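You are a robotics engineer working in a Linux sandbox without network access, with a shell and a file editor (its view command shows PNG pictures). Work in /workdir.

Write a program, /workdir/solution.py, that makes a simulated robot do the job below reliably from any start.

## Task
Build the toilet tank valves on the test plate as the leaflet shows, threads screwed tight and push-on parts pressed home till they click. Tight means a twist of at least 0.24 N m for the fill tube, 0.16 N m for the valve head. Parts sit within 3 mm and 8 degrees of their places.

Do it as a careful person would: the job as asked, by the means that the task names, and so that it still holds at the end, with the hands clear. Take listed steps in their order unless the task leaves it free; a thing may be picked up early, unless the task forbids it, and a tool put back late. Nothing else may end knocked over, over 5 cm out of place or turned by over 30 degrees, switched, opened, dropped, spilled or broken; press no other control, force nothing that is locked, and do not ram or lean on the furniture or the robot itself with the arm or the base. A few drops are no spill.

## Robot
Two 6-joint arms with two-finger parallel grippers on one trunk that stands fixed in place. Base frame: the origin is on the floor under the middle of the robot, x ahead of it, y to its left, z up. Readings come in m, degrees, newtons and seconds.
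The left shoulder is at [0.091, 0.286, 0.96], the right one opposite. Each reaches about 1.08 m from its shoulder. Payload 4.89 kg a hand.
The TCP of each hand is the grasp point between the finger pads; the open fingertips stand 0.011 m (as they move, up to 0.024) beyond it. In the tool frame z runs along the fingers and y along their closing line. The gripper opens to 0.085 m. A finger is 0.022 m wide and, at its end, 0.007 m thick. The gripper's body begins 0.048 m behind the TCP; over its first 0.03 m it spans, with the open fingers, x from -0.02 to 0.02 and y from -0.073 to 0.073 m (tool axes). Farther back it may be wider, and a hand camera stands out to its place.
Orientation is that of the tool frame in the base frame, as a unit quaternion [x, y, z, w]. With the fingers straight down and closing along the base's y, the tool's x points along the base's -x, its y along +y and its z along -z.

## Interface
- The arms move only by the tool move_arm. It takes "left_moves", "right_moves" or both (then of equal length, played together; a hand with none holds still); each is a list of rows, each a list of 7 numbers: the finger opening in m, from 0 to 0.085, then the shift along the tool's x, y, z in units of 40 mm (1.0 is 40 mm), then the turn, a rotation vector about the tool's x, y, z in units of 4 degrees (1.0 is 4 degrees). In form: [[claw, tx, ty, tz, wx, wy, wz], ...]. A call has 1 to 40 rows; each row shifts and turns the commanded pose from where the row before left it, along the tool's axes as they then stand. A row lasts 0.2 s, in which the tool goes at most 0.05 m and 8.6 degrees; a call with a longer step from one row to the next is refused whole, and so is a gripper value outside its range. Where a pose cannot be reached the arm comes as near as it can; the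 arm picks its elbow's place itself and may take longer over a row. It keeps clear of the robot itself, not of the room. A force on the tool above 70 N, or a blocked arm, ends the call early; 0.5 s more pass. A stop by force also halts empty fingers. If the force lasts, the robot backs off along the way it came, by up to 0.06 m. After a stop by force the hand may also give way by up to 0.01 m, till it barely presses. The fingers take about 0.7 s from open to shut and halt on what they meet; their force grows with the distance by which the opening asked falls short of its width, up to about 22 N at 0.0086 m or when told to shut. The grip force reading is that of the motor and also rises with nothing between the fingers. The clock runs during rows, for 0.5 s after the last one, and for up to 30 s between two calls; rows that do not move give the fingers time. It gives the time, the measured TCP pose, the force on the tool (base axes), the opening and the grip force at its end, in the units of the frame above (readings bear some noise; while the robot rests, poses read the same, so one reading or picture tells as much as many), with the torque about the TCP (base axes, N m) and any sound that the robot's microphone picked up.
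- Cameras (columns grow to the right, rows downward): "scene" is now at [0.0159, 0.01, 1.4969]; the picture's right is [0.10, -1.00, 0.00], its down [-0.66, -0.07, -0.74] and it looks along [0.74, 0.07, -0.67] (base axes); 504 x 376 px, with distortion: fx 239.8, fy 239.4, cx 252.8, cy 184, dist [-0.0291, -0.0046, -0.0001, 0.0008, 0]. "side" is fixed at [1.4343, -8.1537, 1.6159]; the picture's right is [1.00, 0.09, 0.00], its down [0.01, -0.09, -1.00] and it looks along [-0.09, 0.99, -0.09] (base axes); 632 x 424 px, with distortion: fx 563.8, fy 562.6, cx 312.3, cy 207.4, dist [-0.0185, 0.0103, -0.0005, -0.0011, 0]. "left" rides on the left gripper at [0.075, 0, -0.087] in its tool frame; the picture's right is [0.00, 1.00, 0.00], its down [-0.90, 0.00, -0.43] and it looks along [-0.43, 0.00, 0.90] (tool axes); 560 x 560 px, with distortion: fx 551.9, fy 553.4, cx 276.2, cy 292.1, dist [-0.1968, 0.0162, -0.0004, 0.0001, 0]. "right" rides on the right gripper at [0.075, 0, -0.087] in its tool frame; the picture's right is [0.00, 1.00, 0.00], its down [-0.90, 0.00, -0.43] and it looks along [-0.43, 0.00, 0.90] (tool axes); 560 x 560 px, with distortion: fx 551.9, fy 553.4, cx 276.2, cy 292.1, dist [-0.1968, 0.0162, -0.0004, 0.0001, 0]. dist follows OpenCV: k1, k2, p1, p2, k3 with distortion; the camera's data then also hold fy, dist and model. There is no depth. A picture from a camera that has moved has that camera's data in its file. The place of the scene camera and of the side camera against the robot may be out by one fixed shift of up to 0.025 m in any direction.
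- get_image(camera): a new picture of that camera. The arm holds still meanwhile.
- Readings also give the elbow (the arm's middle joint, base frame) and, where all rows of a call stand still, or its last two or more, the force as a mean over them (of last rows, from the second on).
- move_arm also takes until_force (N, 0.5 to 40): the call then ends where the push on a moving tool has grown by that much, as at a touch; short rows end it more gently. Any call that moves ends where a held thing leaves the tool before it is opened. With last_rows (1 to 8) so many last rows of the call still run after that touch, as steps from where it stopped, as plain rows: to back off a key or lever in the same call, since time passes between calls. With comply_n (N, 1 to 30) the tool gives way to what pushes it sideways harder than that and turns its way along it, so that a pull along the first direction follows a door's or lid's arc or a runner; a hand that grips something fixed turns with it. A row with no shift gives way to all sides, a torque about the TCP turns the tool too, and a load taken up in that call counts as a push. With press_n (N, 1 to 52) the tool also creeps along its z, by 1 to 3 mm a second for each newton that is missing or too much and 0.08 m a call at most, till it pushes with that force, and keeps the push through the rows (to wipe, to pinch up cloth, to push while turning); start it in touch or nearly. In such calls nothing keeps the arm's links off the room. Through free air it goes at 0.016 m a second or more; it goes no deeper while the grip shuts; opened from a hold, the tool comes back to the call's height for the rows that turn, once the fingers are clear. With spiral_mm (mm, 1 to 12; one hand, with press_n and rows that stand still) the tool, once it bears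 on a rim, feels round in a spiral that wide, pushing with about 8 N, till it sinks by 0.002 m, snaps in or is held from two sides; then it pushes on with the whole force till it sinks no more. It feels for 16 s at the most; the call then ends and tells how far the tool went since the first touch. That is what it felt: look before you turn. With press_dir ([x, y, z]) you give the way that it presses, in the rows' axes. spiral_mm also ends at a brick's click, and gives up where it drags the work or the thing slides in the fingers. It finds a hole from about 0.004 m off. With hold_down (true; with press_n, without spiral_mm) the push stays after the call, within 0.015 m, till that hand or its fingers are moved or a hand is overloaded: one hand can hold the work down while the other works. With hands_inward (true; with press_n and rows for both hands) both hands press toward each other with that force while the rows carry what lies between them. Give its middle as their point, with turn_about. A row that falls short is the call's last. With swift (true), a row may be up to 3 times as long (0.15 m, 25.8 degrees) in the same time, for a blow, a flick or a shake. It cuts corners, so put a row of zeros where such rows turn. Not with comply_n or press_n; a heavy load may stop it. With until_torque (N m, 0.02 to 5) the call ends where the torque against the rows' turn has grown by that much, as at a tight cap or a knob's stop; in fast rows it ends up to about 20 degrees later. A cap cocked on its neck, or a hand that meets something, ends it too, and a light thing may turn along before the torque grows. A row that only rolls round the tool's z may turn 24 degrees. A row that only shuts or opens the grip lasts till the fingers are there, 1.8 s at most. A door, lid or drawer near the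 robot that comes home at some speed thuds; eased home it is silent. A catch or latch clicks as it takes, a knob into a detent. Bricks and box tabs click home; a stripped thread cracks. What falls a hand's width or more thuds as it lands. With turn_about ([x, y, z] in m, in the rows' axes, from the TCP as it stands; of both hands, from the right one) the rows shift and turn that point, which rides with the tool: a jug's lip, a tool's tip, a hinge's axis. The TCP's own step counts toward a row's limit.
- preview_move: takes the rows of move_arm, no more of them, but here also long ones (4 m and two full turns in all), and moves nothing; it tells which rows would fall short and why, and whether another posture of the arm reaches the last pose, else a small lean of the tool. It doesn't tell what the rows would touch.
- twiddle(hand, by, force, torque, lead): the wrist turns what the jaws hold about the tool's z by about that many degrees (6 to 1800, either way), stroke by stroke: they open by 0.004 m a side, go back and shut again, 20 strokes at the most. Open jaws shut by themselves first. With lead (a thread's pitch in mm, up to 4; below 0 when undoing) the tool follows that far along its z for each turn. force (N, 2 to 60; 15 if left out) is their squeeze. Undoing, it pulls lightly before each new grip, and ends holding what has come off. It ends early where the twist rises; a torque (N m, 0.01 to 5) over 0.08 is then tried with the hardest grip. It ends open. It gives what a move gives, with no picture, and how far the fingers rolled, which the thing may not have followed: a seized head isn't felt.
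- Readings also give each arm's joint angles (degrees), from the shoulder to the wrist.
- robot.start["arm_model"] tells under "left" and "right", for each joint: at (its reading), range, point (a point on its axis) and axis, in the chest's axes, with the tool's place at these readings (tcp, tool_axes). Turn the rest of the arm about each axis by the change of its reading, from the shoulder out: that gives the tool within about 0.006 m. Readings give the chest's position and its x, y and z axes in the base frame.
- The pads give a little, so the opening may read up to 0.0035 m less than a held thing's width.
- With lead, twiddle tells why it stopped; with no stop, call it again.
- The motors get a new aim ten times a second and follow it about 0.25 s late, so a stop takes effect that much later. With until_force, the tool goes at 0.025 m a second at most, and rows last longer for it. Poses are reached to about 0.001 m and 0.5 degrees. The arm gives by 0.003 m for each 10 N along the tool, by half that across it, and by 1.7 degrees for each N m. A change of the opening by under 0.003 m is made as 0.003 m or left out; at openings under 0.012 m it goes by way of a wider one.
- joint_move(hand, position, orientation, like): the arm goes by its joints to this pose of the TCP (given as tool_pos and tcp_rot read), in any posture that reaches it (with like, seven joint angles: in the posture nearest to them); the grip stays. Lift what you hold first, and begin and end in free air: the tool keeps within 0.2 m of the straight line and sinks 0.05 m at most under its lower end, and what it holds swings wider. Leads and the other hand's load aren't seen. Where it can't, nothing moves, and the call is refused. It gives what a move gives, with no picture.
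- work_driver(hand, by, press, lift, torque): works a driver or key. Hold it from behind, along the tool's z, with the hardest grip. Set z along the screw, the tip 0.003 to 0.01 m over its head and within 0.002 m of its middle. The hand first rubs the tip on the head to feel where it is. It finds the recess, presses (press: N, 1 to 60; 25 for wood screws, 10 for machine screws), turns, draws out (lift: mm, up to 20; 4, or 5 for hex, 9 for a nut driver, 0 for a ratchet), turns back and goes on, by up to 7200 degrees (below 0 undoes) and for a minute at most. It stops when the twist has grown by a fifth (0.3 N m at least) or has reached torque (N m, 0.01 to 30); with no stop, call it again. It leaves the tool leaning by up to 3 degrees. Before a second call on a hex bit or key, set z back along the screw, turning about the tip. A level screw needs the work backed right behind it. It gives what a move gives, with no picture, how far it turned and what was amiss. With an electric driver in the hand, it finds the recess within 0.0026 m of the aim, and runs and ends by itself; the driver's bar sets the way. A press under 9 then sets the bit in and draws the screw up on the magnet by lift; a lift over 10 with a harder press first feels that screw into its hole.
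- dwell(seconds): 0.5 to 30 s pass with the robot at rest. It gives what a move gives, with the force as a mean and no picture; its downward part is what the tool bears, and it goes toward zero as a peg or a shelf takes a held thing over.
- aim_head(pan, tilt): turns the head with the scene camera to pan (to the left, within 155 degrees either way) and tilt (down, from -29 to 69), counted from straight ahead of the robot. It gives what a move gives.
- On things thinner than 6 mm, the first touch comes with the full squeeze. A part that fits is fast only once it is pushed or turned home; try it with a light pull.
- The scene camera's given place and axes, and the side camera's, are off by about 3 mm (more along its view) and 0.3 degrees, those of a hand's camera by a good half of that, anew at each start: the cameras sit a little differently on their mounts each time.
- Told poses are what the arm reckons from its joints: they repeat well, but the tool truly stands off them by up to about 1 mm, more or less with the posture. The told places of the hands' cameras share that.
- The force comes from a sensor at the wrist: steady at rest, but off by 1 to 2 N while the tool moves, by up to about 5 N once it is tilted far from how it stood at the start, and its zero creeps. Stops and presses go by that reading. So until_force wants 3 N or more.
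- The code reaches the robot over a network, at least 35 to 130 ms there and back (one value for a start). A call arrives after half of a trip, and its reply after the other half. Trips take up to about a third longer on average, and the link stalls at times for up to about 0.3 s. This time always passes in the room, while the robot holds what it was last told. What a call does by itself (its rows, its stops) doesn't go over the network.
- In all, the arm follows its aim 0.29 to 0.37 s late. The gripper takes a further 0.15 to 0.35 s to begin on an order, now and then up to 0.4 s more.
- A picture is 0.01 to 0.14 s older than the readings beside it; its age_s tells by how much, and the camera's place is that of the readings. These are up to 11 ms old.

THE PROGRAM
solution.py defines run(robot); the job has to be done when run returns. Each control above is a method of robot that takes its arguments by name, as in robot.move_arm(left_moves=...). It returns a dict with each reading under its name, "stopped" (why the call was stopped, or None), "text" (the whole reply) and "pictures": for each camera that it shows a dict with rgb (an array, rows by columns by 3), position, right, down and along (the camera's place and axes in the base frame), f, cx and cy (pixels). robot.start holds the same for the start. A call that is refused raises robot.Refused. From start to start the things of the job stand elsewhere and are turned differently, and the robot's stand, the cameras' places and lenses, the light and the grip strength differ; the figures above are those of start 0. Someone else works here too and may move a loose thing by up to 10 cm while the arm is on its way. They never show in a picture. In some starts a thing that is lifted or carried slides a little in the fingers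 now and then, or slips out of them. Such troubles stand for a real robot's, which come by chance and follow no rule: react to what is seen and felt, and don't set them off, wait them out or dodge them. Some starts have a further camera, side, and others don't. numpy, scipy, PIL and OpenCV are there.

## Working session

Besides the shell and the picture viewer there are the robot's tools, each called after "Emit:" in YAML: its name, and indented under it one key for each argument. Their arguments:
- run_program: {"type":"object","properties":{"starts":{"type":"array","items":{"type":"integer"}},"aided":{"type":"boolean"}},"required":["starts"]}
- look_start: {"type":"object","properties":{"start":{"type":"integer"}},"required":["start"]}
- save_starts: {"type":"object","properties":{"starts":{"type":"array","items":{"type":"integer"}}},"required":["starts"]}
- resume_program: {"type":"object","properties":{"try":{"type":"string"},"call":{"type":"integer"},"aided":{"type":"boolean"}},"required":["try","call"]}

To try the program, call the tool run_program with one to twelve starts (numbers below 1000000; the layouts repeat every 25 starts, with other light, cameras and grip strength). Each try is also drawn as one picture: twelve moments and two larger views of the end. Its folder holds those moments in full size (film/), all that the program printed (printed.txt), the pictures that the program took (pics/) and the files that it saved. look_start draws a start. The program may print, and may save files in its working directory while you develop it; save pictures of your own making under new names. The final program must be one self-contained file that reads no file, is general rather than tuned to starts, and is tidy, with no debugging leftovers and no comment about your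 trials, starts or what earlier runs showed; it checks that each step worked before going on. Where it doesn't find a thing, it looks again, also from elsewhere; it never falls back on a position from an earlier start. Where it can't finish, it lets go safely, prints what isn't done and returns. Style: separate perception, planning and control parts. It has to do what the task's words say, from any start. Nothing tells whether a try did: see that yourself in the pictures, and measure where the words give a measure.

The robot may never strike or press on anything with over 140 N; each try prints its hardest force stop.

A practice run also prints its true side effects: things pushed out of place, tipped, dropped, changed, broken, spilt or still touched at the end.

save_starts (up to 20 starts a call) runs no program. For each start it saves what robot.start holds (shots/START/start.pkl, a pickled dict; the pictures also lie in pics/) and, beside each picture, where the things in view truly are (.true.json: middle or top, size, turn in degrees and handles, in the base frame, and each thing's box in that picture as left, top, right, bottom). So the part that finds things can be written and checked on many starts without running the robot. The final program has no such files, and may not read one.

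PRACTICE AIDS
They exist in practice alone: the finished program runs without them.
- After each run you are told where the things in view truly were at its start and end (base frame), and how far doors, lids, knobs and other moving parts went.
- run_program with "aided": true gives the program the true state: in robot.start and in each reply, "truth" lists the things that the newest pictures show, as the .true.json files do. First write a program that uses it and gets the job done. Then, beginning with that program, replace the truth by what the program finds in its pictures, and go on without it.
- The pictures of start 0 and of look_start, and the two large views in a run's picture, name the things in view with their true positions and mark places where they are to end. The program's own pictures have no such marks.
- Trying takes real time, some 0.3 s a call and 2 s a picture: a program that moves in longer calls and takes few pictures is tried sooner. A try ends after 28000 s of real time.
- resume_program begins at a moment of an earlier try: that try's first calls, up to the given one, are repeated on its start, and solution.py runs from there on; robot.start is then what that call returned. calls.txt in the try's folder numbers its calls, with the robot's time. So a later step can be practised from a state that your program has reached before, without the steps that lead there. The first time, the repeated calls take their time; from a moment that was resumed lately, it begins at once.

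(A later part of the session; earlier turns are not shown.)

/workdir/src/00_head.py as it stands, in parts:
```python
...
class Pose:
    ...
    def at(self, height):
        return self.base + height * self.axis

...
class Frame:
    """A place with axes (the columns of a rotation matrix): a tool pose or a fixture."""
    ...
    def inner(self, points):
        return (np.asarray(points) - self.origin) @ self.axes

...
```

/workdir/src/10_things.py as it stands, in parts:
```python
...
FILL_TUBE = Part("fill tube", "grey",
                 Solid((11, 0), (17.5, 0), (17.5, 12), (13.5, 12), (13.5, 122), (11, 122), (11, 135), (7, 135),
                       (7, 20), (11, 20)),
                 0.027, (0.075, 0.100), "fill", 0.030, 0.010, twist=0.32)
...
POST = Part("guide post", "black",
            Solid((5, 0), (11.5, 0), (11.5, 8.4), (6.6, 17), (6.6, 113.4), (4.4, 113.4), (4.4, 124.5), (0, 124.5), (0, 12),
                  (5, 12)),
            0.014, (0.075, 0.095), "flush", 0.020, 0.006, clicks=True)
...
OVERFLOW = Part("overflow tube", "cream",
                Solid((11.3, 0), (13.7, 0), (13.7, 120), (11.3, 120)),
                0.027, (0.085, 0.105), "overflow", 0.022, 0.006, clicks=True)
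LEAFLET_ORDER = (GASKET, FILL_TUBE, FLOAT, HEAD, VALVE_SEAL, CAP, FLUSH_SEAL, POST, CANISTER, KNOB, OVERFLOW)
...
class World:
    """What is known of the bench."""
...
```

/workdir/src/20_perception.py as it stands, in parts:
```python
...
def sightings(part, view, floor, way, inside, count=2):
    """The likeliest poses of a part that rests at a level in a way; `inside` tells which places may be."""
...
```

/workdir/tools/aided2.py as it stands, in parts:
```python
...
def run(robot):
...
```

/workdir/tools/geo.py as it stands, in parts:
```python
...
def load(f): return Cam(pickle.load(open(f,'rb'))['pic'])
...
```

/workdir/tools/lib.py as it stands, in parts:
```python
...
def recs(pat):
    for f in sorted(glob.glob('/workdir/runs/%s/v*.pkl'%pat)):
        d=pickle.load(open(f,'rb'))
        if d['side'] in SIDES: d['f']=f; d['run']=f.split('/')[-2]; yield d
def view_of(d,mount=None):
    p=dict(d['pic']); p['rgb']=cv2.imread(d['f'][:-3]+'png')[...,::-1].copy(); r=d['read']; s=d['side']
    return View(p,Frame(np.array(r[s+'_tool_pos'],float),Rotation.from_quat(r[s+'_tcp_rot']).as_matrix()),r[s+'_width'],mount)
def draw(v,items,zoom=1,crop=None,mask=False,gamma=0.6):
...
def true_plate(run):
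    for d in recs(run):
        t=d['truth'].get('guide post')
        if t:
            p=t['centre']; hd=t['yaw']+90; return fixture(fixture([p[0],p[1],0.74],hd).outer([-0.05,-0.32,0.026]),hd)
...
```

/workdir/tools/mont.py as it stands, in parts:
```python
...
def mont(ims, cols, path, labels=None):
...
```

```bash
cd /workdir && cat src/40_control.py && cat tools/dev.py && cat tools/aided2.py && cat tools/lib.py
```

```text
# ======================================================================================
# Control
# ======================================================================================

class Hand:
    """One hand: keeps its commanded pose and turns tool poses into rows."""

    def __init__(self, robot, side, planner):
        self.robot, self.side, self.planner = robot, side, planner
        self.reading = robot.start
        self.tool = self.measured
        self.opening = WIDEST
        self.part = self.hold = None        # what it holds, and that part's pose in the tool's frame

    @property
    def measured(self):
        return Frame(np.array(self.reading[self.side + "_tool_pos"], float),
                     Rotation.from_quat(self.reading[self.side + "_tcp_rot"]).as_matrix())

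    @property
    def width(self):
        return self.reading[self.side + "_width"]

    @property
    def force(self):
        return np.array(self.reading[self.side + "_ft_force"], float)

    @property
    def clicked(self):
        return "snap" in self.reading["text"] or "click" in self.reading["text"]

    def _take(self, reply, aim=None):
        """Notes a reply. The aim stays the commanded pose unless the robot has set another."""
        self.reading = reply
        self.tool = self.measured
        if aim is not None and not reply["stopped"] and np.linalg.norm(aim.origin - self.tool.origin) < 0.002:
            self.tool = aim
        return reply["stopped"]

    def follow(self, tools, wait=0, **options):
        """Goes through tool poses, a row each, then waits some rows. Tells why it was stopped, if it was."""
        tools = list(tools) + [tools[-1] if tools else self.tool] * wait
        while tools:
            rows, before = [], self.tool
            for tool in tools[:40]:
                turn = Rotation.from_matrix(before.axes.T @ tool.axes).as_rotvec(degrees=True)
                rows.append([float(v) for v in (self.opening, *before.inner(tool.origin) / 0.04, *turn / 4)])
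                before = tool
            reply = self.robot.move_arm(**{self.side + "_moves": rows}, **options)
            stopped = self._take(reply, None if "press_n" in options else before)
            if stopped:
                return stopped
            tools = tools[40:]
        return None

    def line(self, goal, step=0.02, **options):
        start = self.tool
        turn = Rotation.from_matrix(start.axes.T @ goal.axes).as_rotvec()
        rows = int(np.ceil(max(np.linalg.norm(goal.origin - start.origin) / step,
                               np.degrees(np.linalg.norm(turn)) / 5, 1)))
        return self.follow([Frame(start.origin + share * (goal.origin - start.origin),
                                  start.axes @ rotation(share * turn))
                            for share in np.arange(1, rows + 1) / rows], **options)

    def travel(self, goal):
        """Goes to a tool pose by a free way."""
        load = None if self.part is None else part_spheres(self.part, self.hold)
        opening = max(self.width, self.opening)
        stopped = self.follow(self.planner.path(self.side, self.tool, goal, opening, load), wait=1)
        if stopped:
            raise Trouble("the %s hand was stopped: %s" % (self.side, stopped))

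    def rise(self, by):
        goal = self.planner.arms[self.side].within_reach(self.tool.shifted(by * UP))
        return self.line(goal, 0.012)

    def grip(self, opening):
        self.opening = opening
        self.follow([], wait=1)

    def press(self, force, rows=6, **options):
        """Pushes straight down with a force."""
        direction = [float(v) for v in -UP @ self.tool.axes]
        return self.follow([], wait=rows, press_n=force, press_dir=direction, **options)

    def twiddle(self, by, torque, lead):
        stopped = self._take(self.robot.twiddle(hand=self.side, by=by, force=20, torque=torque, lead=lead))
        self.opening = min(self.width, WIDEST)
        return stopped

    def picture(self):
        return self.robot.get_image(camera=self.side)["pictures"][self.side]


import pickle as _pk, time as _time
class Spy:
    """logs calls, keeps the truth"""
    def __init__(s,robot,quiet=False):
        s._r=robot; s.start=robot.start; s.Refused=robot.Refused; s.truth={}; s.last=robot.start; s.n=0; s.quiet=quiet; s.tag=''
        s._tr(robot.start)
    def _tr(s,r):
        s.now={t['name']:t for t in r.get('truth',[])}; s.truth.update(s.now)
    def __getattr__(s,name):
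        def call(**kw):
            s.n+=1
            r=getattr(s._r,name)(**kw)
            if name=='get_image':
                s._tr(r)
                p=dict(r['pictures'][kw['camera']]); rgb=p.pop('rgb')
                cv2.imwrite('v%03d.png'%s.n,rgb[...,::-1])
                _pk.dump({'pic':p,'side':kw['camera'],'read':{k:v for k,v in s.last.items() if k not in('pictures','truth','text')},'truth':s.now,'tag':s.tag},open('v%03d.pkl'%s.n,'wb'))
                return r
            if 'time' not in r: return r
            s.last=r
            side=kw.get('hand') or ('left' if 'left_moves' in kw else 'right')
            extra=[l for l in r['text'].split('\n') if not l.startswith(('time','left_','right_','chest','head pan','left joints','right joints','stopped')) and l!=r['stopped']]
            opts={k:v for k,v in kw.items() if not k.endswith('_moves') and k not in('hand','press_dir')}
            if (not s.quiet or opts or r['stopped'] or extra) and (s.quiet!=2 or name=='twiddle' or extra or (r['stopped'] and 'until_force' not in kw)):
                print('  #%d %.0fs'%(s.n,r['time']),side[0],len(kw.get(side+'_moves',[])),opts or '',r[side+'_tool_pos'],'F',r[side+'_ft_force'],'Tz',r[side+'_torque'][2],'w',r[side+'_width'],r[side+'_gripper_force'],(r['stopped'] or '')[:120],extra or '')
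            return r
        return call
def true_pose(t,part):
    c=np.array(t['centre'],float); tl=np.radians(t['tilt']); ax=level(float(t['yaw']))*np.sin(tl)+UP*np.cos(tl)
    if t['tilt']<1: c[2]=t['foot_top_z'][0]+part.height/2
    return Pose(c-ax*part.height/2,ax)
def true_world(T):
    p=np.array(T['guide post']['centre']); o=np.array(T['overflow tube']['centre'])
    hd=T['guide post']['yaw']+90; rack=fixture([p[0],p[1],0.74],hd)
    w=World(fixture(rack.outer([-0.05,-0.32,0.026]),hd),rack)
    w.leaflet=fixture(w.plate.outer([0.24,-0.1,-0.026]),hd)
    w.surveyed=True
    for part in LEAFLET_ORDER: w.poses[part]=true_pose(T[part.name],part)
    return w
OFFSET=0.0
def run(robot):
    robot=Spy(robot,2); P=Planner(robot.start); H={s:Hand(robot,s,P) for s in SIDES}; st={'busy':None}
    rng=np.random.default_rng(1)
    if 'guide post' not in robot.truth:
        for s in SIDES:
            t=Frame(np.array([0.6,0.3 if s=='left' else -0.1,1.15]),tool_axes(0,10)); H[s].travel(t); H[s].picture()
    p=np.array(robot.truth['guide post']['centre']); hd=robot.truth['guide post']['yaw']+90; rack=fixture([p[0],p[1],0.74],hd)
    w=P.world=World(fixture(rack.outer([-0.05,-0.32,0.026]),hd))
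    def use(side):
        o=H['left' if side=='right' else 'right']
        if np.linalg.norm(o.tool.origin-P.resting(o.side).origin)>0.01: o.travel(P.resting(o.side))
        st['busy']=side; return H[side]
    def snap(h,tag):
        robot.tag=tag; pic=h.picture()
        for q in LEAFLET_ORDER:
            if q.name in robot.now and q in w.poses:
                p=true_pose(robot.now[q.name],q); d=np.linalg.norm(p.base-w.poses[q].base)
                if d>0.003: print('   MOVED',q.name,'seen at',tag,np.round(p.base-w.poses[q].base,3),'tilt',robot.now[q.name]['tilt'])
                if q not in w.fitted: w.poses[q]=p
        return pic
    def look(tag,target,d,**kw):
        side,tool=P.viewpoint(target,d,busy=st['busy'],**kw); h=use(side)
        h.opening=WIDEST; h.travel(tool); pic=snap(h,tag); return unit(target-np.array(pic['position']))
    for y in (0.40,0.04,-0.32):
        for x in (-0.09,0.15): look('survey',w.plate.outer([x,y,-0.026]),0.46)
    w=P.world=true_world(robot.truth); w.leaflet=fixture(w.plate.outer([0.2,-0.1,-0.026]),hd)
    for side in ('right','left'):
        seen=[]
        for k in range(4): seen.append(look('plate',w.plate.origin,0.27,sides=(side,),unlike=seen,ignore=('plate','fill','flush','overflow')))
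    w.leaflet=None
    def held(h,part,tag):
        snap(h,tag+' '+part.name); t=robot.now.get(part.name)
        if t is None or h.width<part.width-0.008:
            print('   LOST',tag,part.name,h.width,t); return False
        p=true_pose(t,part); rel=h.measured.relate(p); d=rel.base-h.hold.base; a=angle_between(rel.axis,h.hold.axis)
        if np.linalg.norm(d)>0.0025 or a>2: print('   SLIP',tag,part.name,'tool',np.round(d,4),'world',np.round(h.measured.axes@d,4),'angle %.1f'%a,np.round(rel.axis,3),np.round(h.hold.axis,3))
        h.hold=rel; return True
    def lost(h,part):
        h.part=h.hold=None; c=h.tool.origin.copy(); h.rise(0.03); c[2]=0.75
        look('lost '+part.name,c,0.4); t=robot.truth[part.name]; print('   NOW',t,'plate frame',np.round(w.plate.inner(t['centre']),3)); w.poses[part]=true_pose(t,part)
    for part in LEAFLET_ORDER:
      for k in range(5):
       try:
        look('close '+part.name,w.poses[part].at(part.height/2),0.27,ignore=(part.name,))
        tr=P.transfer(part); h=use(tr.side)
        print('==',part.name,tr.side,int(tr.grasp.tilt),tr.final)
        hold=tr.grasp.hold(part); a=tool_for(hold,w.poses[part],tr.take_axes); before=w.poses[part]
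        top=max(before.at(0)[2],before.at(part.height)[2])+(0 if before.upright else part.radius)
        h.opening=open_width(part); h.travel(P.arms[h.side].within_reach(a.shifted(UP*(top+0.045-a.origin[2])))); snap(h,'hover '+part.name)
        if np.linalg.norm(before.base-w.poses[part].base)>0.003: continue
        h.line(a.shifted(0.02*UP)); h.line(a,0.005,until_force=8); h.grip(part.width-0.005 if part.soft else 0.0)
        h.part,h.hold=part,hold; del w.poses[part]; h.rise(0.03)
        if not held(h,part,'lifted'): lost(h,part); continue
        b=tool_for(h.hold,tr.goal,tr.put_axes)
        if not tr.final:
            h.travel(b.shifted(0.02*UP)); h.line(b.shifted(-0.004*UP),0.003,until_force=4); h.grip(open_width(part)); h.part=h.hold=None; w.poses[part]=tr.goal; h.rise(0.06); continue
        h.travel(b.shifted((part.entry-part.home+0.008)*UP))
        if not held(h,part,'over'): lost(h,part); continue
        off=OFFSET*level(rng.uniform(0,360))
        b=tool_for(h.hold,tr.goal,tr.put_axes).shifted(off); h.line(b.shifted((part.entry-part.home+0.006)*UP))
        h.line(b.shifted(-0.008*UP),0.004,until_force=4); hh=lambda: w.plate.inner(h.measured.carry(h.hold).base)[2]
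        print('   touch %.4f'%(hh()-part.home),h.force)
        if OFFSET and hh()-part.home>0.009:
            print('   spiral',h.press(8,spiral_mm=5),'%.4f'%(hh()-part.home),np.round(h.tool.origin-b.origin+off,4))
            b=Frame(np.r_[h.tool.origin[:2],b.origin[2]],b.axes); h.line(b.shifted(-0.008*UP),0.004,until_force=4); print('   touch %.4f'%(hh()-part.home),h.force)
        if part.push:
            for f in (12,16,20,24):
                h.press(f,4); 
                if h.clicked: break
            print('   pressed',f,h.clicked,'%.4f'%(hh()-part.home))
        h.grip(open_width(part)); h.part=h.hold=None; w.poses[part]=tr.goal; w.fitted.append(part)
        h.rise(0.05)
        if part.twist:
            w.poses[part]=tr.goal.raised(0.006); sd,tool=P.screwing(part,w.poses[part]); g=use(sd)
            g.opening=open_width(part); g.travel(tool)
            for i in range(4):
                if g.twiddle(720,part.twist,2): break
            g.rise(0.05); w.poses[part]=tr.goal
        look('fitted '+part.name,w.poses[part].at(part.height/2),0.25,pitch=45,ignore=P.supports(part))
        break
       except Trouble as e:
        print('   TROUBLE',e); h=H[st['busy']]
        if h.part is None: return
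        lost(h,part)
    for h in H.values(): h.travel(P.resting(h.side))
import sys,glob,pickle,os,time,json
sys.path.insert(0,'/workdir/tools')
from mont import mont
exec(''.join(open('/workdir/'+f).read() for f in ['src/00_head.py','src/10_things.py','src/20_perception.py','src/30_planning.py','tools/dev.py']))
np.set_printoptions(suppress=True,linewidth=200,precision=2)
PARTS={p.name:p for p in LEAFLET_ORDER}
def recs(pat):
    for f in sorted(glob.glob('/workdir/runs/%s/v*.pkl'%pat)):
        d=pickle.load(open(f,'rb'))
        if d['side'] in SIDES: d['f']=f; d['run']=f.split('/')[-2]; yield d
def view_of(d,mount=None):
    p=dict(d['pic']); p['rgb']=cv2.imread(d['f'][:-3]+'png')[...,::-1].copy(); r=d['read']; s=d['side']
    return View(p,Frame(np.array(r[s+'_tool_pos'],float),Rotation.from_quat(r[s+'_tcp_rot']).as_matrix()),r[s+'_width'],mount)
def draw(v,items,zoom=1,crop=None,mask=False,gamma=0.6):
    im=((v.rgb[...,::-1]/255.)**gamma*255).astype(np.uint8).copy()
    if mask: im[~v.free]=im[~v.free]//2+np.array([0,0,90],np.uint8)
    c0=0
    if crop is not None:
        c=v.project(crop[0]); r=crop[1]; c0=complex(int(c.real)-r,int(c.imag)-r)
        im=cv2.warpAffine(im,np.array([[1,0,-c0.real],[0,1,-c0.imag]]),(2*r,2*r))
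    im=cv2.resize(im,None,fx=zoom,fy=zoom,interpolation=cv2.INTER_CUBIC)
    for solid,pose in items:
        P,T,S=seen_outline(v,solid,pose)
        for q in v.project(P):
            q=(q-c0+0.5+0.5j)*zoom-0.5-0.5j; cv2.circle(im,(int(round(q.real*8)),int(round(q.imag*8))),10,(255,0,255),-1,cv2.LINE_AA,3)
    return im[::-1,::-1].copy()
def true_plate(run):
    for d in recs(run):
        t=d['truth'].get('guide post')
        if t:
            p=t['centre']; hd=t['yaw']+90; return fixture(fixture([p[0],p[1],0.74],hd).outer([-0.05,-0.32,0.026]),hd)
def start_views(s):
    st=pickle.load(open('/workdir/shots/%d/start.pkl'%s,'rb'))
    return {k:View(st['pictures'][k],Frame(np.array(st[k+'_tool_pos'],float),Rotation.from_quat(st[k+'_tcp_rot']).as_matrix()),st[k+'_width']) for k in SIDES}
def start_truth(s):
    T={}
    for f in glob.glob(f'/workdir/shots/{s}/pics/*.true.json'):
        for t in json.load(open(f))['things']: T[t['name']]=t
    return T
```

View /workdir/start0/pics/000_scene.png

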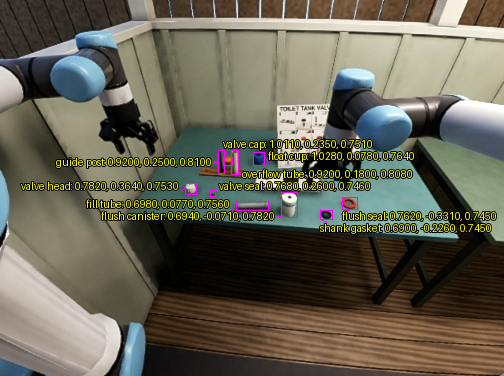

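```bash
cd /workdir && cat tools/t4.py tools/cal.py tools/mont.py tools/pick.py && ls runs shots/0 shots/0/pics && ls runs/012_start16 | head -80
```

```text
from lib import *
for s in map(int,sys.argv[1:]):
    pl=true_world(start_truth(s)).plate; out=''; t0=time.time()
    for k,v in start_views(s).items():
        p,sc=find_plate(v)
        out+=' | %s %.2f'%(k[0],sc)+('' if p is None else ' %s %.0f'%(((p.origin-pl.origin)*1e3).round(),angle_between(p.axes[:,0],pl.axes[:,0])))
    print(s,out,'%.1fs'%(time.time()-t0))
from lib import *
M={}
for run in sorted(os.path.basename(r) for p in sys.argv[1:] for r in glob.glob('runs/'+p)):
    R=list(recs(run)); pl=true_plate(run); out=''
    for side in SIDES:
        vs=[view_of(d) for d in R if d['tag']=='plate' and d['side']==side]
        p,m,s=calibrate(vs,pl); M[run,side]=(m.origin,m.axes)
        out+=' | %s %s %.2f  %s %s %.2f'%(side[0],(p.origin-pl.origin)*1e3,angle_between(p.axes[:,0],pl.axes[:,0]),m.origin*1e3,Rotation.from_matrix(m.axes).as_rotvec(degrees=True),s)
    print(run[:3],run[9:],out)
old=pickle.load(open('tmp/mounts.pkl','rb')) if os.path.exists('tmp/mounts.pkl') else {}
pickle.dump({**old,**M},open('tmp/mounts.pkl','wb'))
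import sys, cv2, numpy as np
def mont(ims, cols, path, labels=None):
    h=max(i.shape[0] for i in ims); w=max(i.shape[1] for i in ims)
    rows=(len(ims)+cols-1)//cols
    out=np.zeros((rows*h,cols*w,3),np.uint8)
    for k,i in enumerate(ims):
        if i.ndim==2: i=cv2.cvtColor(i,cv2.COLOR_GRAY2BGR)
        out[k//cols*h:k//cols*h+i.shape[0],k%cols*w:k%cols*w+i.shape[1]]=i
        if labels: cv2.putText(out,str(labels[k]),(k%cols*w+3,k//cols*h+14),0,0.5,(0,255,255),1)
    cv2.imwrite(path,out)
if __name__=='__main__':
    out,cols,scale=sys.argv[1],int(sys.argv[2]),float(sys.argv[3])
    ims=[cv2.resize(cv2.imread(p),None,fx=scale,fy=scale,interpolation=cv2.INTER_AREA if scale<1 else cv2.INTER_CUBIC) for p in sys.argv[4:]]
    mont(ims,cols,out,['/'.join(p.split('/')[-3:]) for p in sys.argv[4:]])
import glob,pickle,cv2,sys,os
sys.path.insert(0,'tools')
from mont import mont
cols,sc=int(sys.argv[1]),float(sys.argv[2]); ims=[];lb=[]
for a in sys.argv[3:]:
    run,tag=a.split(':')
    for f in sorted(glob.glob('runs/%s/v*.pkl'%run)):
        d=pickle.load(open(f,'rb'))
        if tag in d['tag'] and d['side']!='scene':
            ims.append(cv2.resize(cv2.imread(f[:-3]+'png')[::-1,::-1],None,fx=sc,fy=sc,interpolation=cv2.INTER_AREA)); lb.append(run[-2:]+f[-8:-4]+' '+d['tag'])
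            if os.environ.get('V'): r=d['read']; s=d['side']; print(lb[-1],s,r[s+'_tool_pos'],r[s+'_width'],r[s+'_gripper_force'])
mont(ims,cols,'tmp/m.png',lb)
runs:
003_start0
004_start0
005_start0
006_start6
007_start6
008_start6
009_start6
010_start6
011_start0
012_start13
012_start14
012_start16
012_start19
012_start2
012_start3
012_start4
012_start8
013_start1
013_start10
013_start11
013_start12
013_start16
013_start5
013_start7
013_start9

shots/0:
pics
start.pkl

shots/0/pics:
000_left.json
000_left.png
000_left.true.json
000_right.json
000_right.png
000_right.true.json
000_scene.json
000_scene.png
000_scene.true.json
000_side.json
000_side.png
000_side.true.json
calls.txt
film
film.png
pics
printed.txt
solution.py
v003.pkl
v003.png
v005.pkl
v005.png
v007.pkl
v007.png
v009.pkl
v009.png
v012.pkl
v012.png
v014.pkl
v014.png
v016.pkl
v016.png
v018.pkl
v018.png
v020.pkl
v020.png
v022.pkl
v022.png
v025.pkl
v025.png
v027.pkl
v027.png
v029.pkl
v029.png
v031.pkl
v031.png
v033.pkl
v033.png
v035.pkl
v035.png
v037.pkl
v037.png
v039.pkl
v039.png
v041.pkl
v041.png
v043.pkl
v043.png
v045.pkl
v045.png
v047.pkl
v047.png
v049.pkl
v049.png
v051.pkl
v051.png
v054.pkl
v054.png
```

```bash
cd /workdir && python tools/pick.py 6 0.58 012_start16:survey 012_start14:survey 012_start8:survey 012_start19:survey
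```

```text
(no output)
```

View /workdir/tmp/m.png

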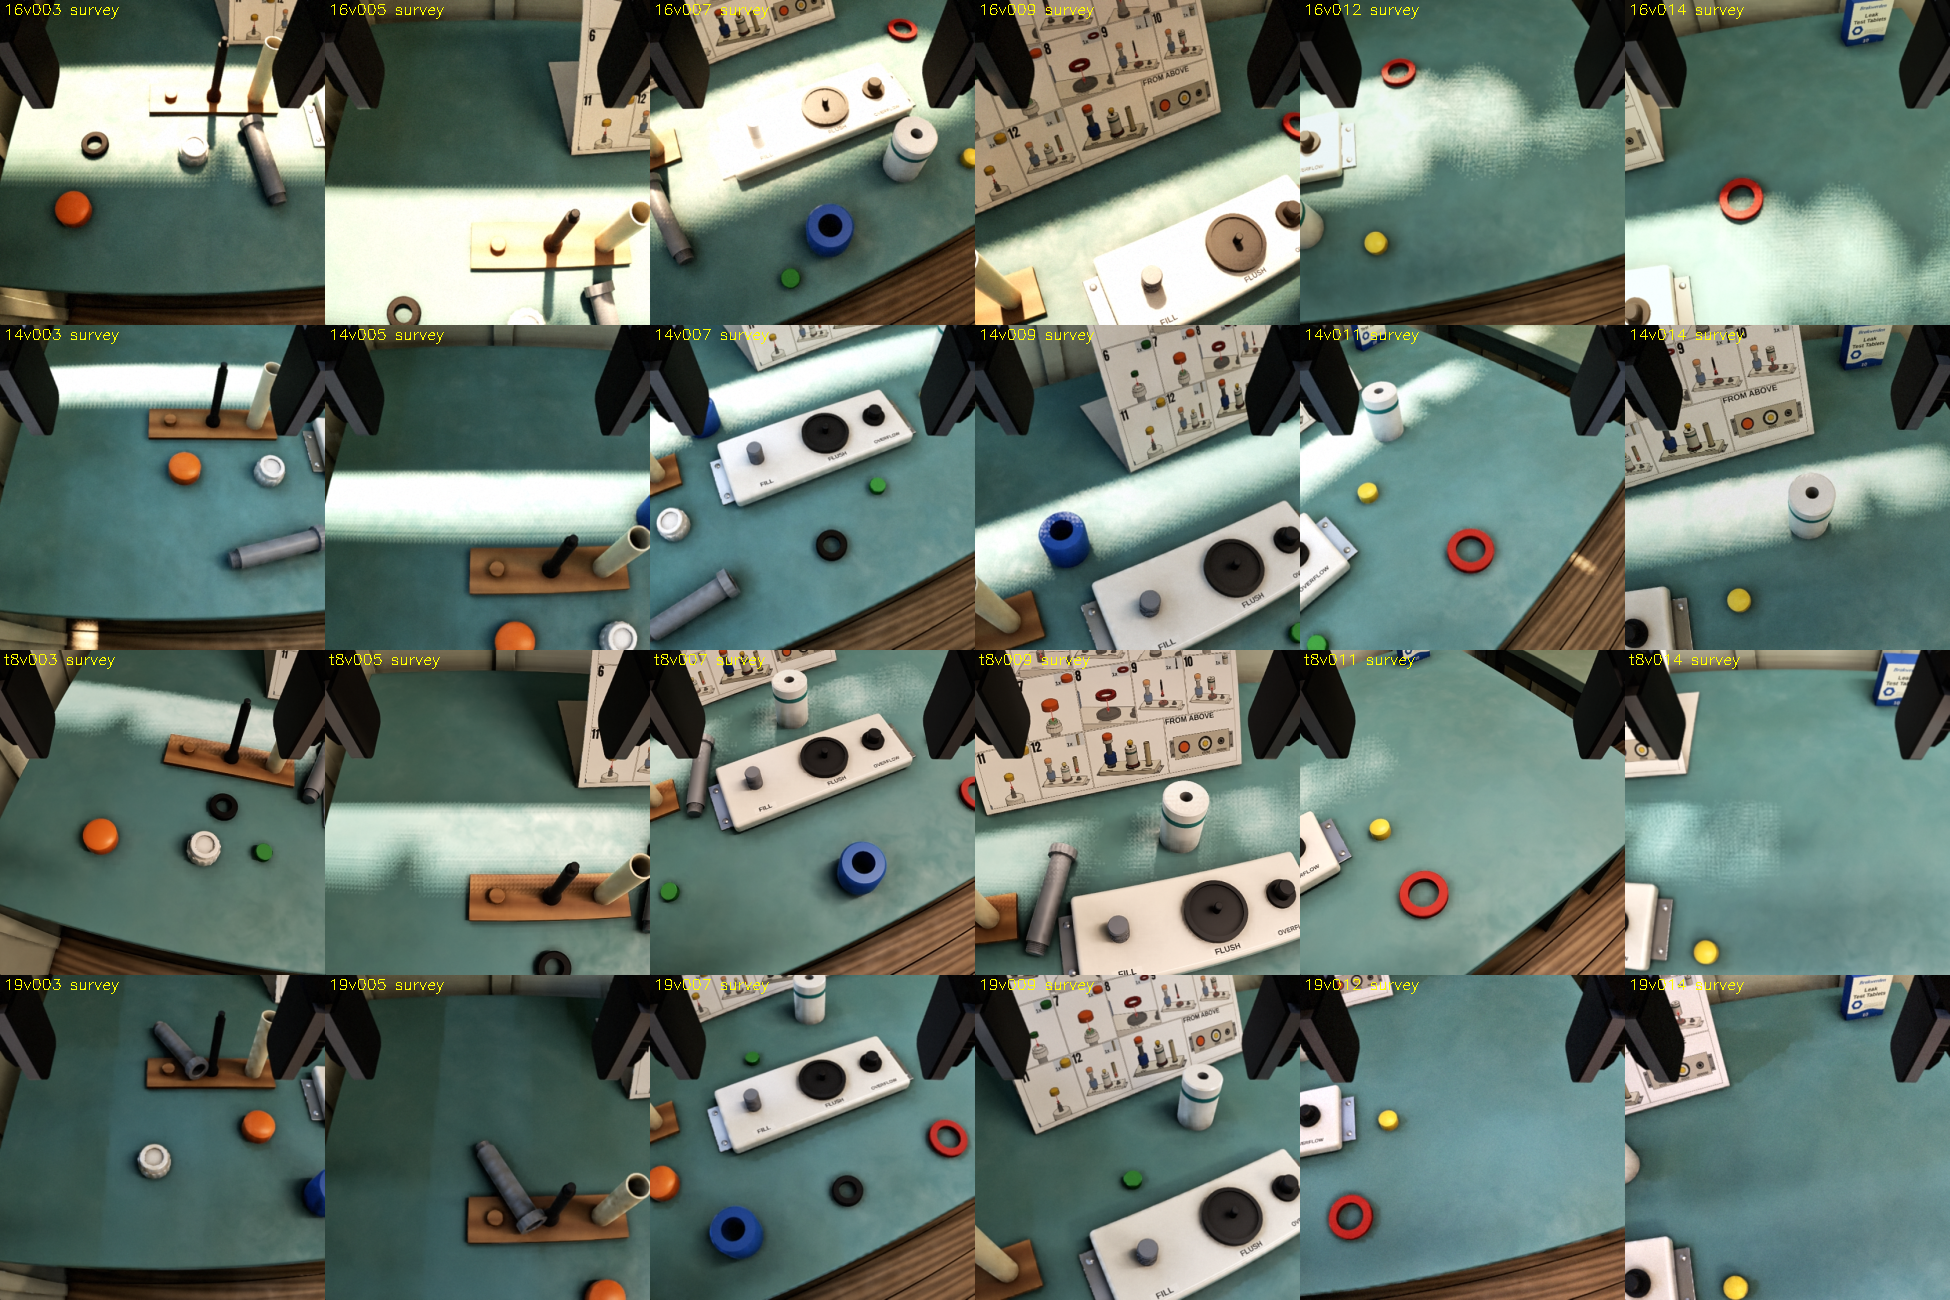

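```bash
cd /workdir && cat > tools/t5.py <<'EOF'
from lib import *
M=pickle.load(open('tmp/mounts.pkl','rb'))
for pat in sys.argv[1:]:
    R=[d for d in recs(pat)]; run=R[0]['run']; pl=true_plate(run); w=World(pl)
    T={}
    for d in R:
        if d['tag'] in('survey','plate'): T.update(d['truth'])
    vs=[view_of(d,Frame(*M[run,d['side']]) if (run,d['side']) in M else None) for d in R if d['tag']=='survey']
    def inside(p):
        q=pl.inner(p); return (q[:,0]>-0.25)&(q[:,0]<0.33)&(abs(q[:,1])<0.6)&~((abs(q[:,0])<0.053)&(abs(q[:,1])<0.143))
    t0=time.time(); print(run)
    for part in LEAFLET_ORDER:
        c=np.array(T[part.name]['centre']); good=[];bad=[]
        for v in vs:
            fl=0.74+(0.008 if part in(POST,OVERFLOW) else 0)
            for s in sightings(part,v,fl,'lying' if part is FILL_TUBE else 'upright',inside):
                e=np.linalg.norm(s.pose.at(part.height/2)-c)
                (good if e<0.008 else bad).append((round(s.score,2),round(e*1e3)))
        print('  %-15s'%part.name,[(float(a),b) for a,b in sorted(good)[::-1]],'BAD',[(float(a),b) for a,b in sorted(bad)[::-1][:3]])
    print('  %.1fs'%(time.time()-t0))
EOF
python tools/cal.py '012*' '013*' 2>&1 | tail -20; (OMP_NUM_THREADS=1 python tools/t5.py 012_start16 012_start14 > tmp/a.txt &  OMP_NUM_THREADS=1 python tools/t5.py 012_start8 012_start19 > tmp/b.txt; wait); cat tmp/a.txt tmp/b.txt
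```

```text
012 13  | l [ 0.57 -1.17  1.13] 0.16  [0.6  1.64 1.64] [-0.13  0.02  0.02] 0.89 | r [ 0.76 -0.44  0.07] 0.23  [-1.18  1.69 -0.14] [-0.08 -0.08 -0.03] 0.89
012 14  | l [-1.72 -1.68  1.55] 0.21  [-0.25  1.1  -1.29] [0.03 0.07 0.09] 0.88 | r [-0.82  0.09 -0.95] 0.07  [-0.51 -1.66 -2.25] [ 0.07 -0.07  0.  ] 0.89
012 16  | l [-0.38 -1.4   1.46] 0.06  [ 0.52  0.53 -0.05] [0.05 0.07 0.09] 0.82 | r [-0.79  0.29 -1.05] 0.03  [1.43 0.11 0.63] [ 0.01  0.02 -0.03] 0.83
012 19  | l [1.55 2.16 0.37] 0.00  [-0.43 -1.68 -0.81] [ 0.04 -0.04 -0.06] 0.88 | r [ 0.48  0.48 -0.06] 0.17  [-0.49 -1.21 -4.08] [-0.02  0.05  0.05] 0.87
012 2  | l [0.16 1.52 1.95] 0.22  [ 1.17 -0.91  0.37] [ 0.09  0.05 -0.05] 0.89 | r [-0.09  0.78 -0.48] 0.02  [-0.79  1.19  3.17] [-0.15 -0.03 -0.01] 0.89
012 3  | l [0.59 0.72 0.09] 0.09  [0.33 1.24 0.77] [-0.11 -0.02 -0.1 ] 0.88 | r [ 0.73 -0.14 -0.83] 0.06  [-0.96  0.66  0.41] [-0.02  0.07  0.06] 0.81
012 4  | l [-0.75  1.07  1.49] 0.02  [-0.08 -0.88  0.55] [-0.    0.05  0.01] 0.91 | r [-0.27 -0.12  0.38] 0.10  [0.36 0.39 1.38] [0.02 0.05 0.04] 0.90
012 8  | l [ 0.19 -1.83 -0.32] 0.13  [-0.24  0.6   3.91] [ 0.15 -0.02 -0.01] 0.90 | r [ 0.83 -0.98 -0.56] 0.00  [ 0.46  0.03 -1.86] [-0.01  0.09  0.07] 0.86
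013 1  | l [ 1.17 -1.22  0.74] 0.18  [-0.44 -0.54  0.72] [-0.05  0.08 -0.  ] 0.88 | r [0.32 0.06 0.01] 0.05  [0.41 0.6  3.83] [-0.1  -0.01  0.  ] 0.91
013 10  | l [-0.35  0.6   0.25] 0.22  [ 0.65 -1.23  1.21] [0.09 0.04 0.01] 0.90 | r [-0.43  0.89 -0.42] 0.09  [-0.21  0.63 -0.71] [0.   0.01 0.04] 0.89
013 11  | l [-0.41 -1.89  1.39] 0.27  [-1.12  1.76  2.2 ] [-0.09 -0.04  0.01] 0.91 | r [-0.37  0.19 -1.67] 0.23  [ 0.96 -1.21  1.41] [ 0.17  0.07 -0.03] 0.88
013 12  | l [-0.67  1.14  1.97] 0.11  [0.06 0.26 2.39] [-0.03  0.05  0.  ] 0.87 | r [-0.37  0.84 -0.64] 0.04  [0.89 0.51 1.33] [-0.03  0.   -0.09] 0.89
013 16  | l [-0.29 -1.39  2.03] 0.06  [ 0.34  0.9  -0.43] [0.04 0.1  0.11] 0.83 | r [-0.73  0.23 -1.46] 0.02  [ 1.41 -0.17  0.81] [ 0.02  0.02 -0.04] 0.84
013 5  | l [-1.02 -1.28  1.66] 0.09  [ 0.86 -0.02  1.83] [ 0.15  0.07 -0.01] 0.87 | r [0.53 0.08 0.23] 0.07  [0.53 0.24 4.04] [-0.08  0.12  0.05] 0.91
013 7  | l [-0.24  1.23  1.25] 0.03  [ 0.79 -0.51  1.24] [ 0.12  0.03 -0.04] 0.89 | r [ 0.19 -0.02  0.35] 0.19  [-0.54  0.44  3.39] [ 0.01  0.03 -0.03] 0.87
013 9  | l [0.64 1.57 2.09] 0.16  [-1.34  0.62 -2.15] [-0.1  -0.08  0.06] 0.90 | r [-0.24  0.36  0.03] 0.10  [-0.05  0.98  1.08] [ 0.03 -0.04 -0.02] 0.91
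012_start16
  shank gasket    [(0.89, 2), (0.81, 1)] BAD [(0.49, 662), (0.37, 789), (0.34, 676)]
  fill tube       [(0.72, 1), (0.46, 6)] BAD [(0.45, 432), (0.42, 436), (0.4, 380)]
  float cup       [(0.89, 2)] BAD [(0.24, 11)]
  valve head      [(0.34, 5)] BAD [(0.37, 538), (0.28, 459), (0.25, 496)]
  valve seal      [(0.5, 2)] BAD []
  valve cap       [(1.0, 1)] BAD [(0.31, 760), (0.31, 711), (0.31, 103)]
  flush seal      [(0.92, 1), (0.9, 2), (0.84, 3), (0.79, 2)] BAD [(0.31, 13), (0.16, 14), (0.15, 11)]
  guide post      [(0.84, 2), (0.56, 3)] BAD [(0.29, 20), (0.24, 16), (0.23, 302)]
  flush canister  [(0.8, 2)] BAD [(0.38, 284), (0.32, 18), (0.24, 354)]
  stop knob       [(0.98, 0), (0.96, 4)] BAD [(0.54, 463), (0.39, 439), (0.38, 485)]
  overflow tube   [(0.61, 1), (0.52, 2)] BAD [(0.32, 172), (0.32, 157), (0.25, 417)]
  12.2s
012_start14
  shank gasket    [(0.99, 2)] BAD [(0.4, 282), (0.36, 587), (0.35, 561)]
  fill tube       [(0.82, 3), (0.72, 2), (0.5, 3)] BAD [(0.62, 735), (0.52, 714), (0.42, 630)]
  float cup       [(0.98, 3)] BAD [(0.25, 14)]
  valve head      [(0.9, 2), (0.82, 3), (0.77, 3)] BAD [(0.31, 542), (0.3, 396), (0.26, 375)]
  valve seal      [(0.93, 3)] BAD [(0.15, 9)]
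  valve cap       [(1.0, 3), (1.0, 2)] BAD [(0.4, 104), (0.4, 91), (0.36, 160)]
  flush seal      [(0.98, 2)] BAD [(0.19, 10)]
  guide post      [(0.86, 3), (0.86, 2)] BAD [(0.46, 177), (0.39, 13), (0.31, 176)]
  flush canister  [(0.73, 1), (0.7, 3)] BAD [(0.39, 11), (0.37, 16), (0.29, 364)]
  stop knob       [(1.0, 2), (1.0, 1)] BAD [(0.66, 484), (0.58, 486), (0.35, 294)]
  overflow tube   [(0.99, 2), (0.79, 4)] BAD [(0.46, 533), (0.0, 543), (0.0, 529)]
  9.2s
012_start8
  shank gasket    [(0.91, 2), (0.38, 5)] BAD [(0.33, 104), (0.32, 512), (0.32, 109)]
  fill tube       [(0.74, 2), (0.53, 3)] BAD [(0.55, 326), (0.46, 338), (0.45, 206)]
  float cup       [(0.91, 2)] BAD [(0.29, 12)]
  valve head      [(0.88, 3)] BAD [(0.34, 382), (0.3, 473), (0.26, 428)]
  valve seal      [(0.92, 2), (0.78, 2)] BAD []
  valve cap       [(0.99, 2)] BAD [(0.41, 201), (0.38, 303), (0.36, 191)]
  flush seal      [(0.97, 2)] BAD [(0.14, 11)]
  guide post      [(0.89, 3), (0.87, 2)] BAD [(0.49, 14), (0.27, 8), (0.26, 197)]
  flush canister  [(0.71, 3), (0.65, 5)] BAD [(0.37, 12), (0.28, 17), (0.22, 342)]
  stop knob       [(1.0, 1), (0.95, 2)] BAD [(0.38, 465), (0.37, 475), (0.35, 441)]
  overflow tube   [(0.92, 2)] BAD [(0.32, 249), (0.27, 183), (0.21, 267)]
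  9.3s
012_start19
  shank gasket    [(0.92, 2)] BAD [(0.43, 428), (0.37, 392), (0.37, 308)]
  fill tube       [(0.65, 5), (0.52, 7), (0.26, 4)] BAD [(0.75, 597), (0.75, 589), (0.74, 593)]
  float cup       [(0.93, 2)] BAD [(0.3, 16)]
  valve head      [(0.84, 2)] BAD [(0.29, 760), (0.29, 645), (0.28, 760)]
  valve seal      [(0.87, 4), (0.83, 3)] BAD []
  valve cap       [(1.0, 3), (0.94, 2)] BAD [(0.42, 110), (0.41, 180), (0.38, 106)]
  flush seal      [(0.98, 3), (0.96, 2)] BAD [(0.26, 11), (0.16, 15)]
  guide post      [(0.82, 2), (0.74, 2)] BAD [(0.43, 175), (0.41, 60), (0.3, 169)]
  flush canister  [(0.78, 8), (0.77, 2), (0.42, 8)] BAD [(0.41, 198), (0.4, 189), (0.38, 12)]
  stop knob       [(1.0, 1), (1.0, 1)] BAD [(0.51, 420), (0.42, 481), (0.35, 472)]
  overflow tube   [(1.0, 3), (0.94, 2), (0.87, 2)] BAD [(0.18, 332), (0.17, 259), (0.0, 671)]
  6.1s
```

```bash
cd /workdir && cat > tools/t6.py <<'EOF'
from lib import *
M=pickle.load(open('tmp/mounts.pkl','rb')); ims=[];lb=[]
for pat in sys.argv[1:]:
    R=[d for d in recs(pat)]; run=R[0]['run']; pl=true_plate(run); w=World(pl)
    T={}
    for d in R:
        if d['tag'] in('survey','plate'): T.update(d['truth'])
    vs=[view_of(d,Frame(*M[run,d['side']]) if (run,d['side']) in M else None) for d in R if d['tag']=='survey']
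    def inside(p):
        q=pl.inner(p); return (q[:,0]>-0.25)&(q[:,0]<0.33)&(abs(q[:,1])<0.6)&~((abs(q[:,0])<0.053)&(abs(q[:,1])<0.143))
    for part in LEAFLET_ORDER:
        c=np.array(T[part.name]['centre']); 
        for v in vs:
            fl=0.74+(0.008 if part in(POST,OVERFLOW) else 0)
            for s in sightings(part,v,fl,'lying' if part is FILL_TUBE else 'upright',inside):
                e=np.linalg.norm(s.pose.at(part.height/2)-c)
                if (e>0.02 and s.score>0.44) or (e<0.008 and s.score<0.55):
                    ims.append(draw(v,[(part.solid,s.pose)],1,(s.pose.at(part.height/2),110))); lb.append('%s %s %.2f %s'%(run[-2:],part.name[-8:],s.score,'T' if e<0.01 else 'F'))
mont(ims,8,'tmp/m.png',lb)
EOF
python tools/t6.py 012_start16 012_start14 012_start8 012_start19
```

```text
(no output)
```

View /workdir/tmp/m.png

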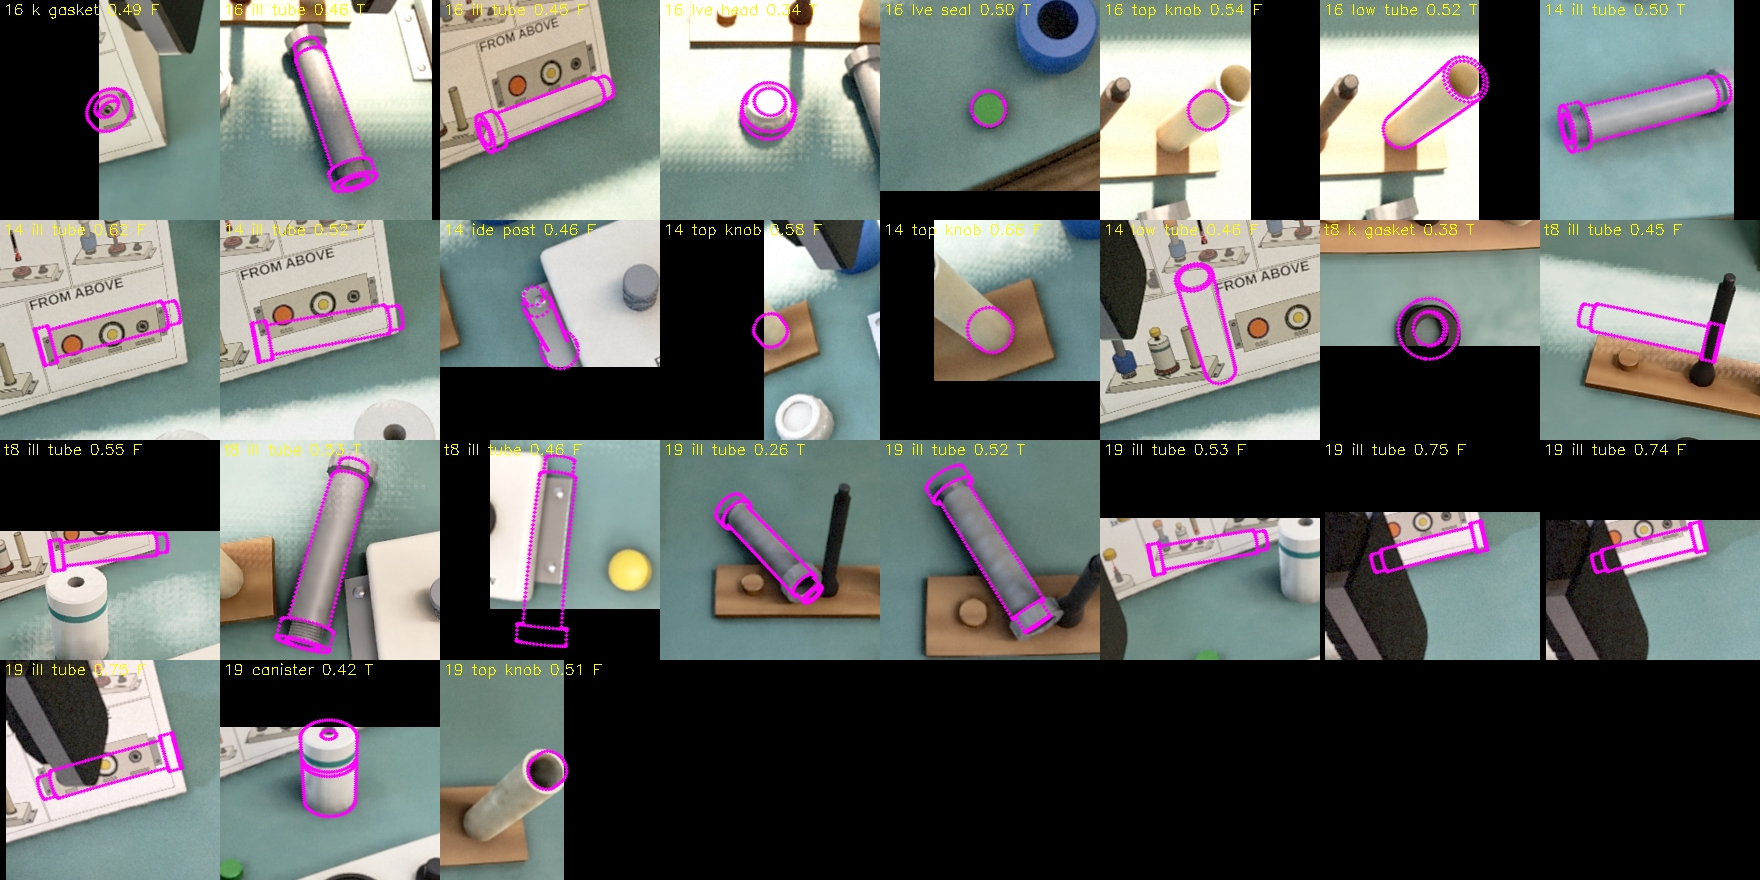

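```bash
cd /workdir && python tools/pick.py 6 0.55 011_start0:over 013_start16:over 2>&1 | tail -3
```

```text
(no output)
```

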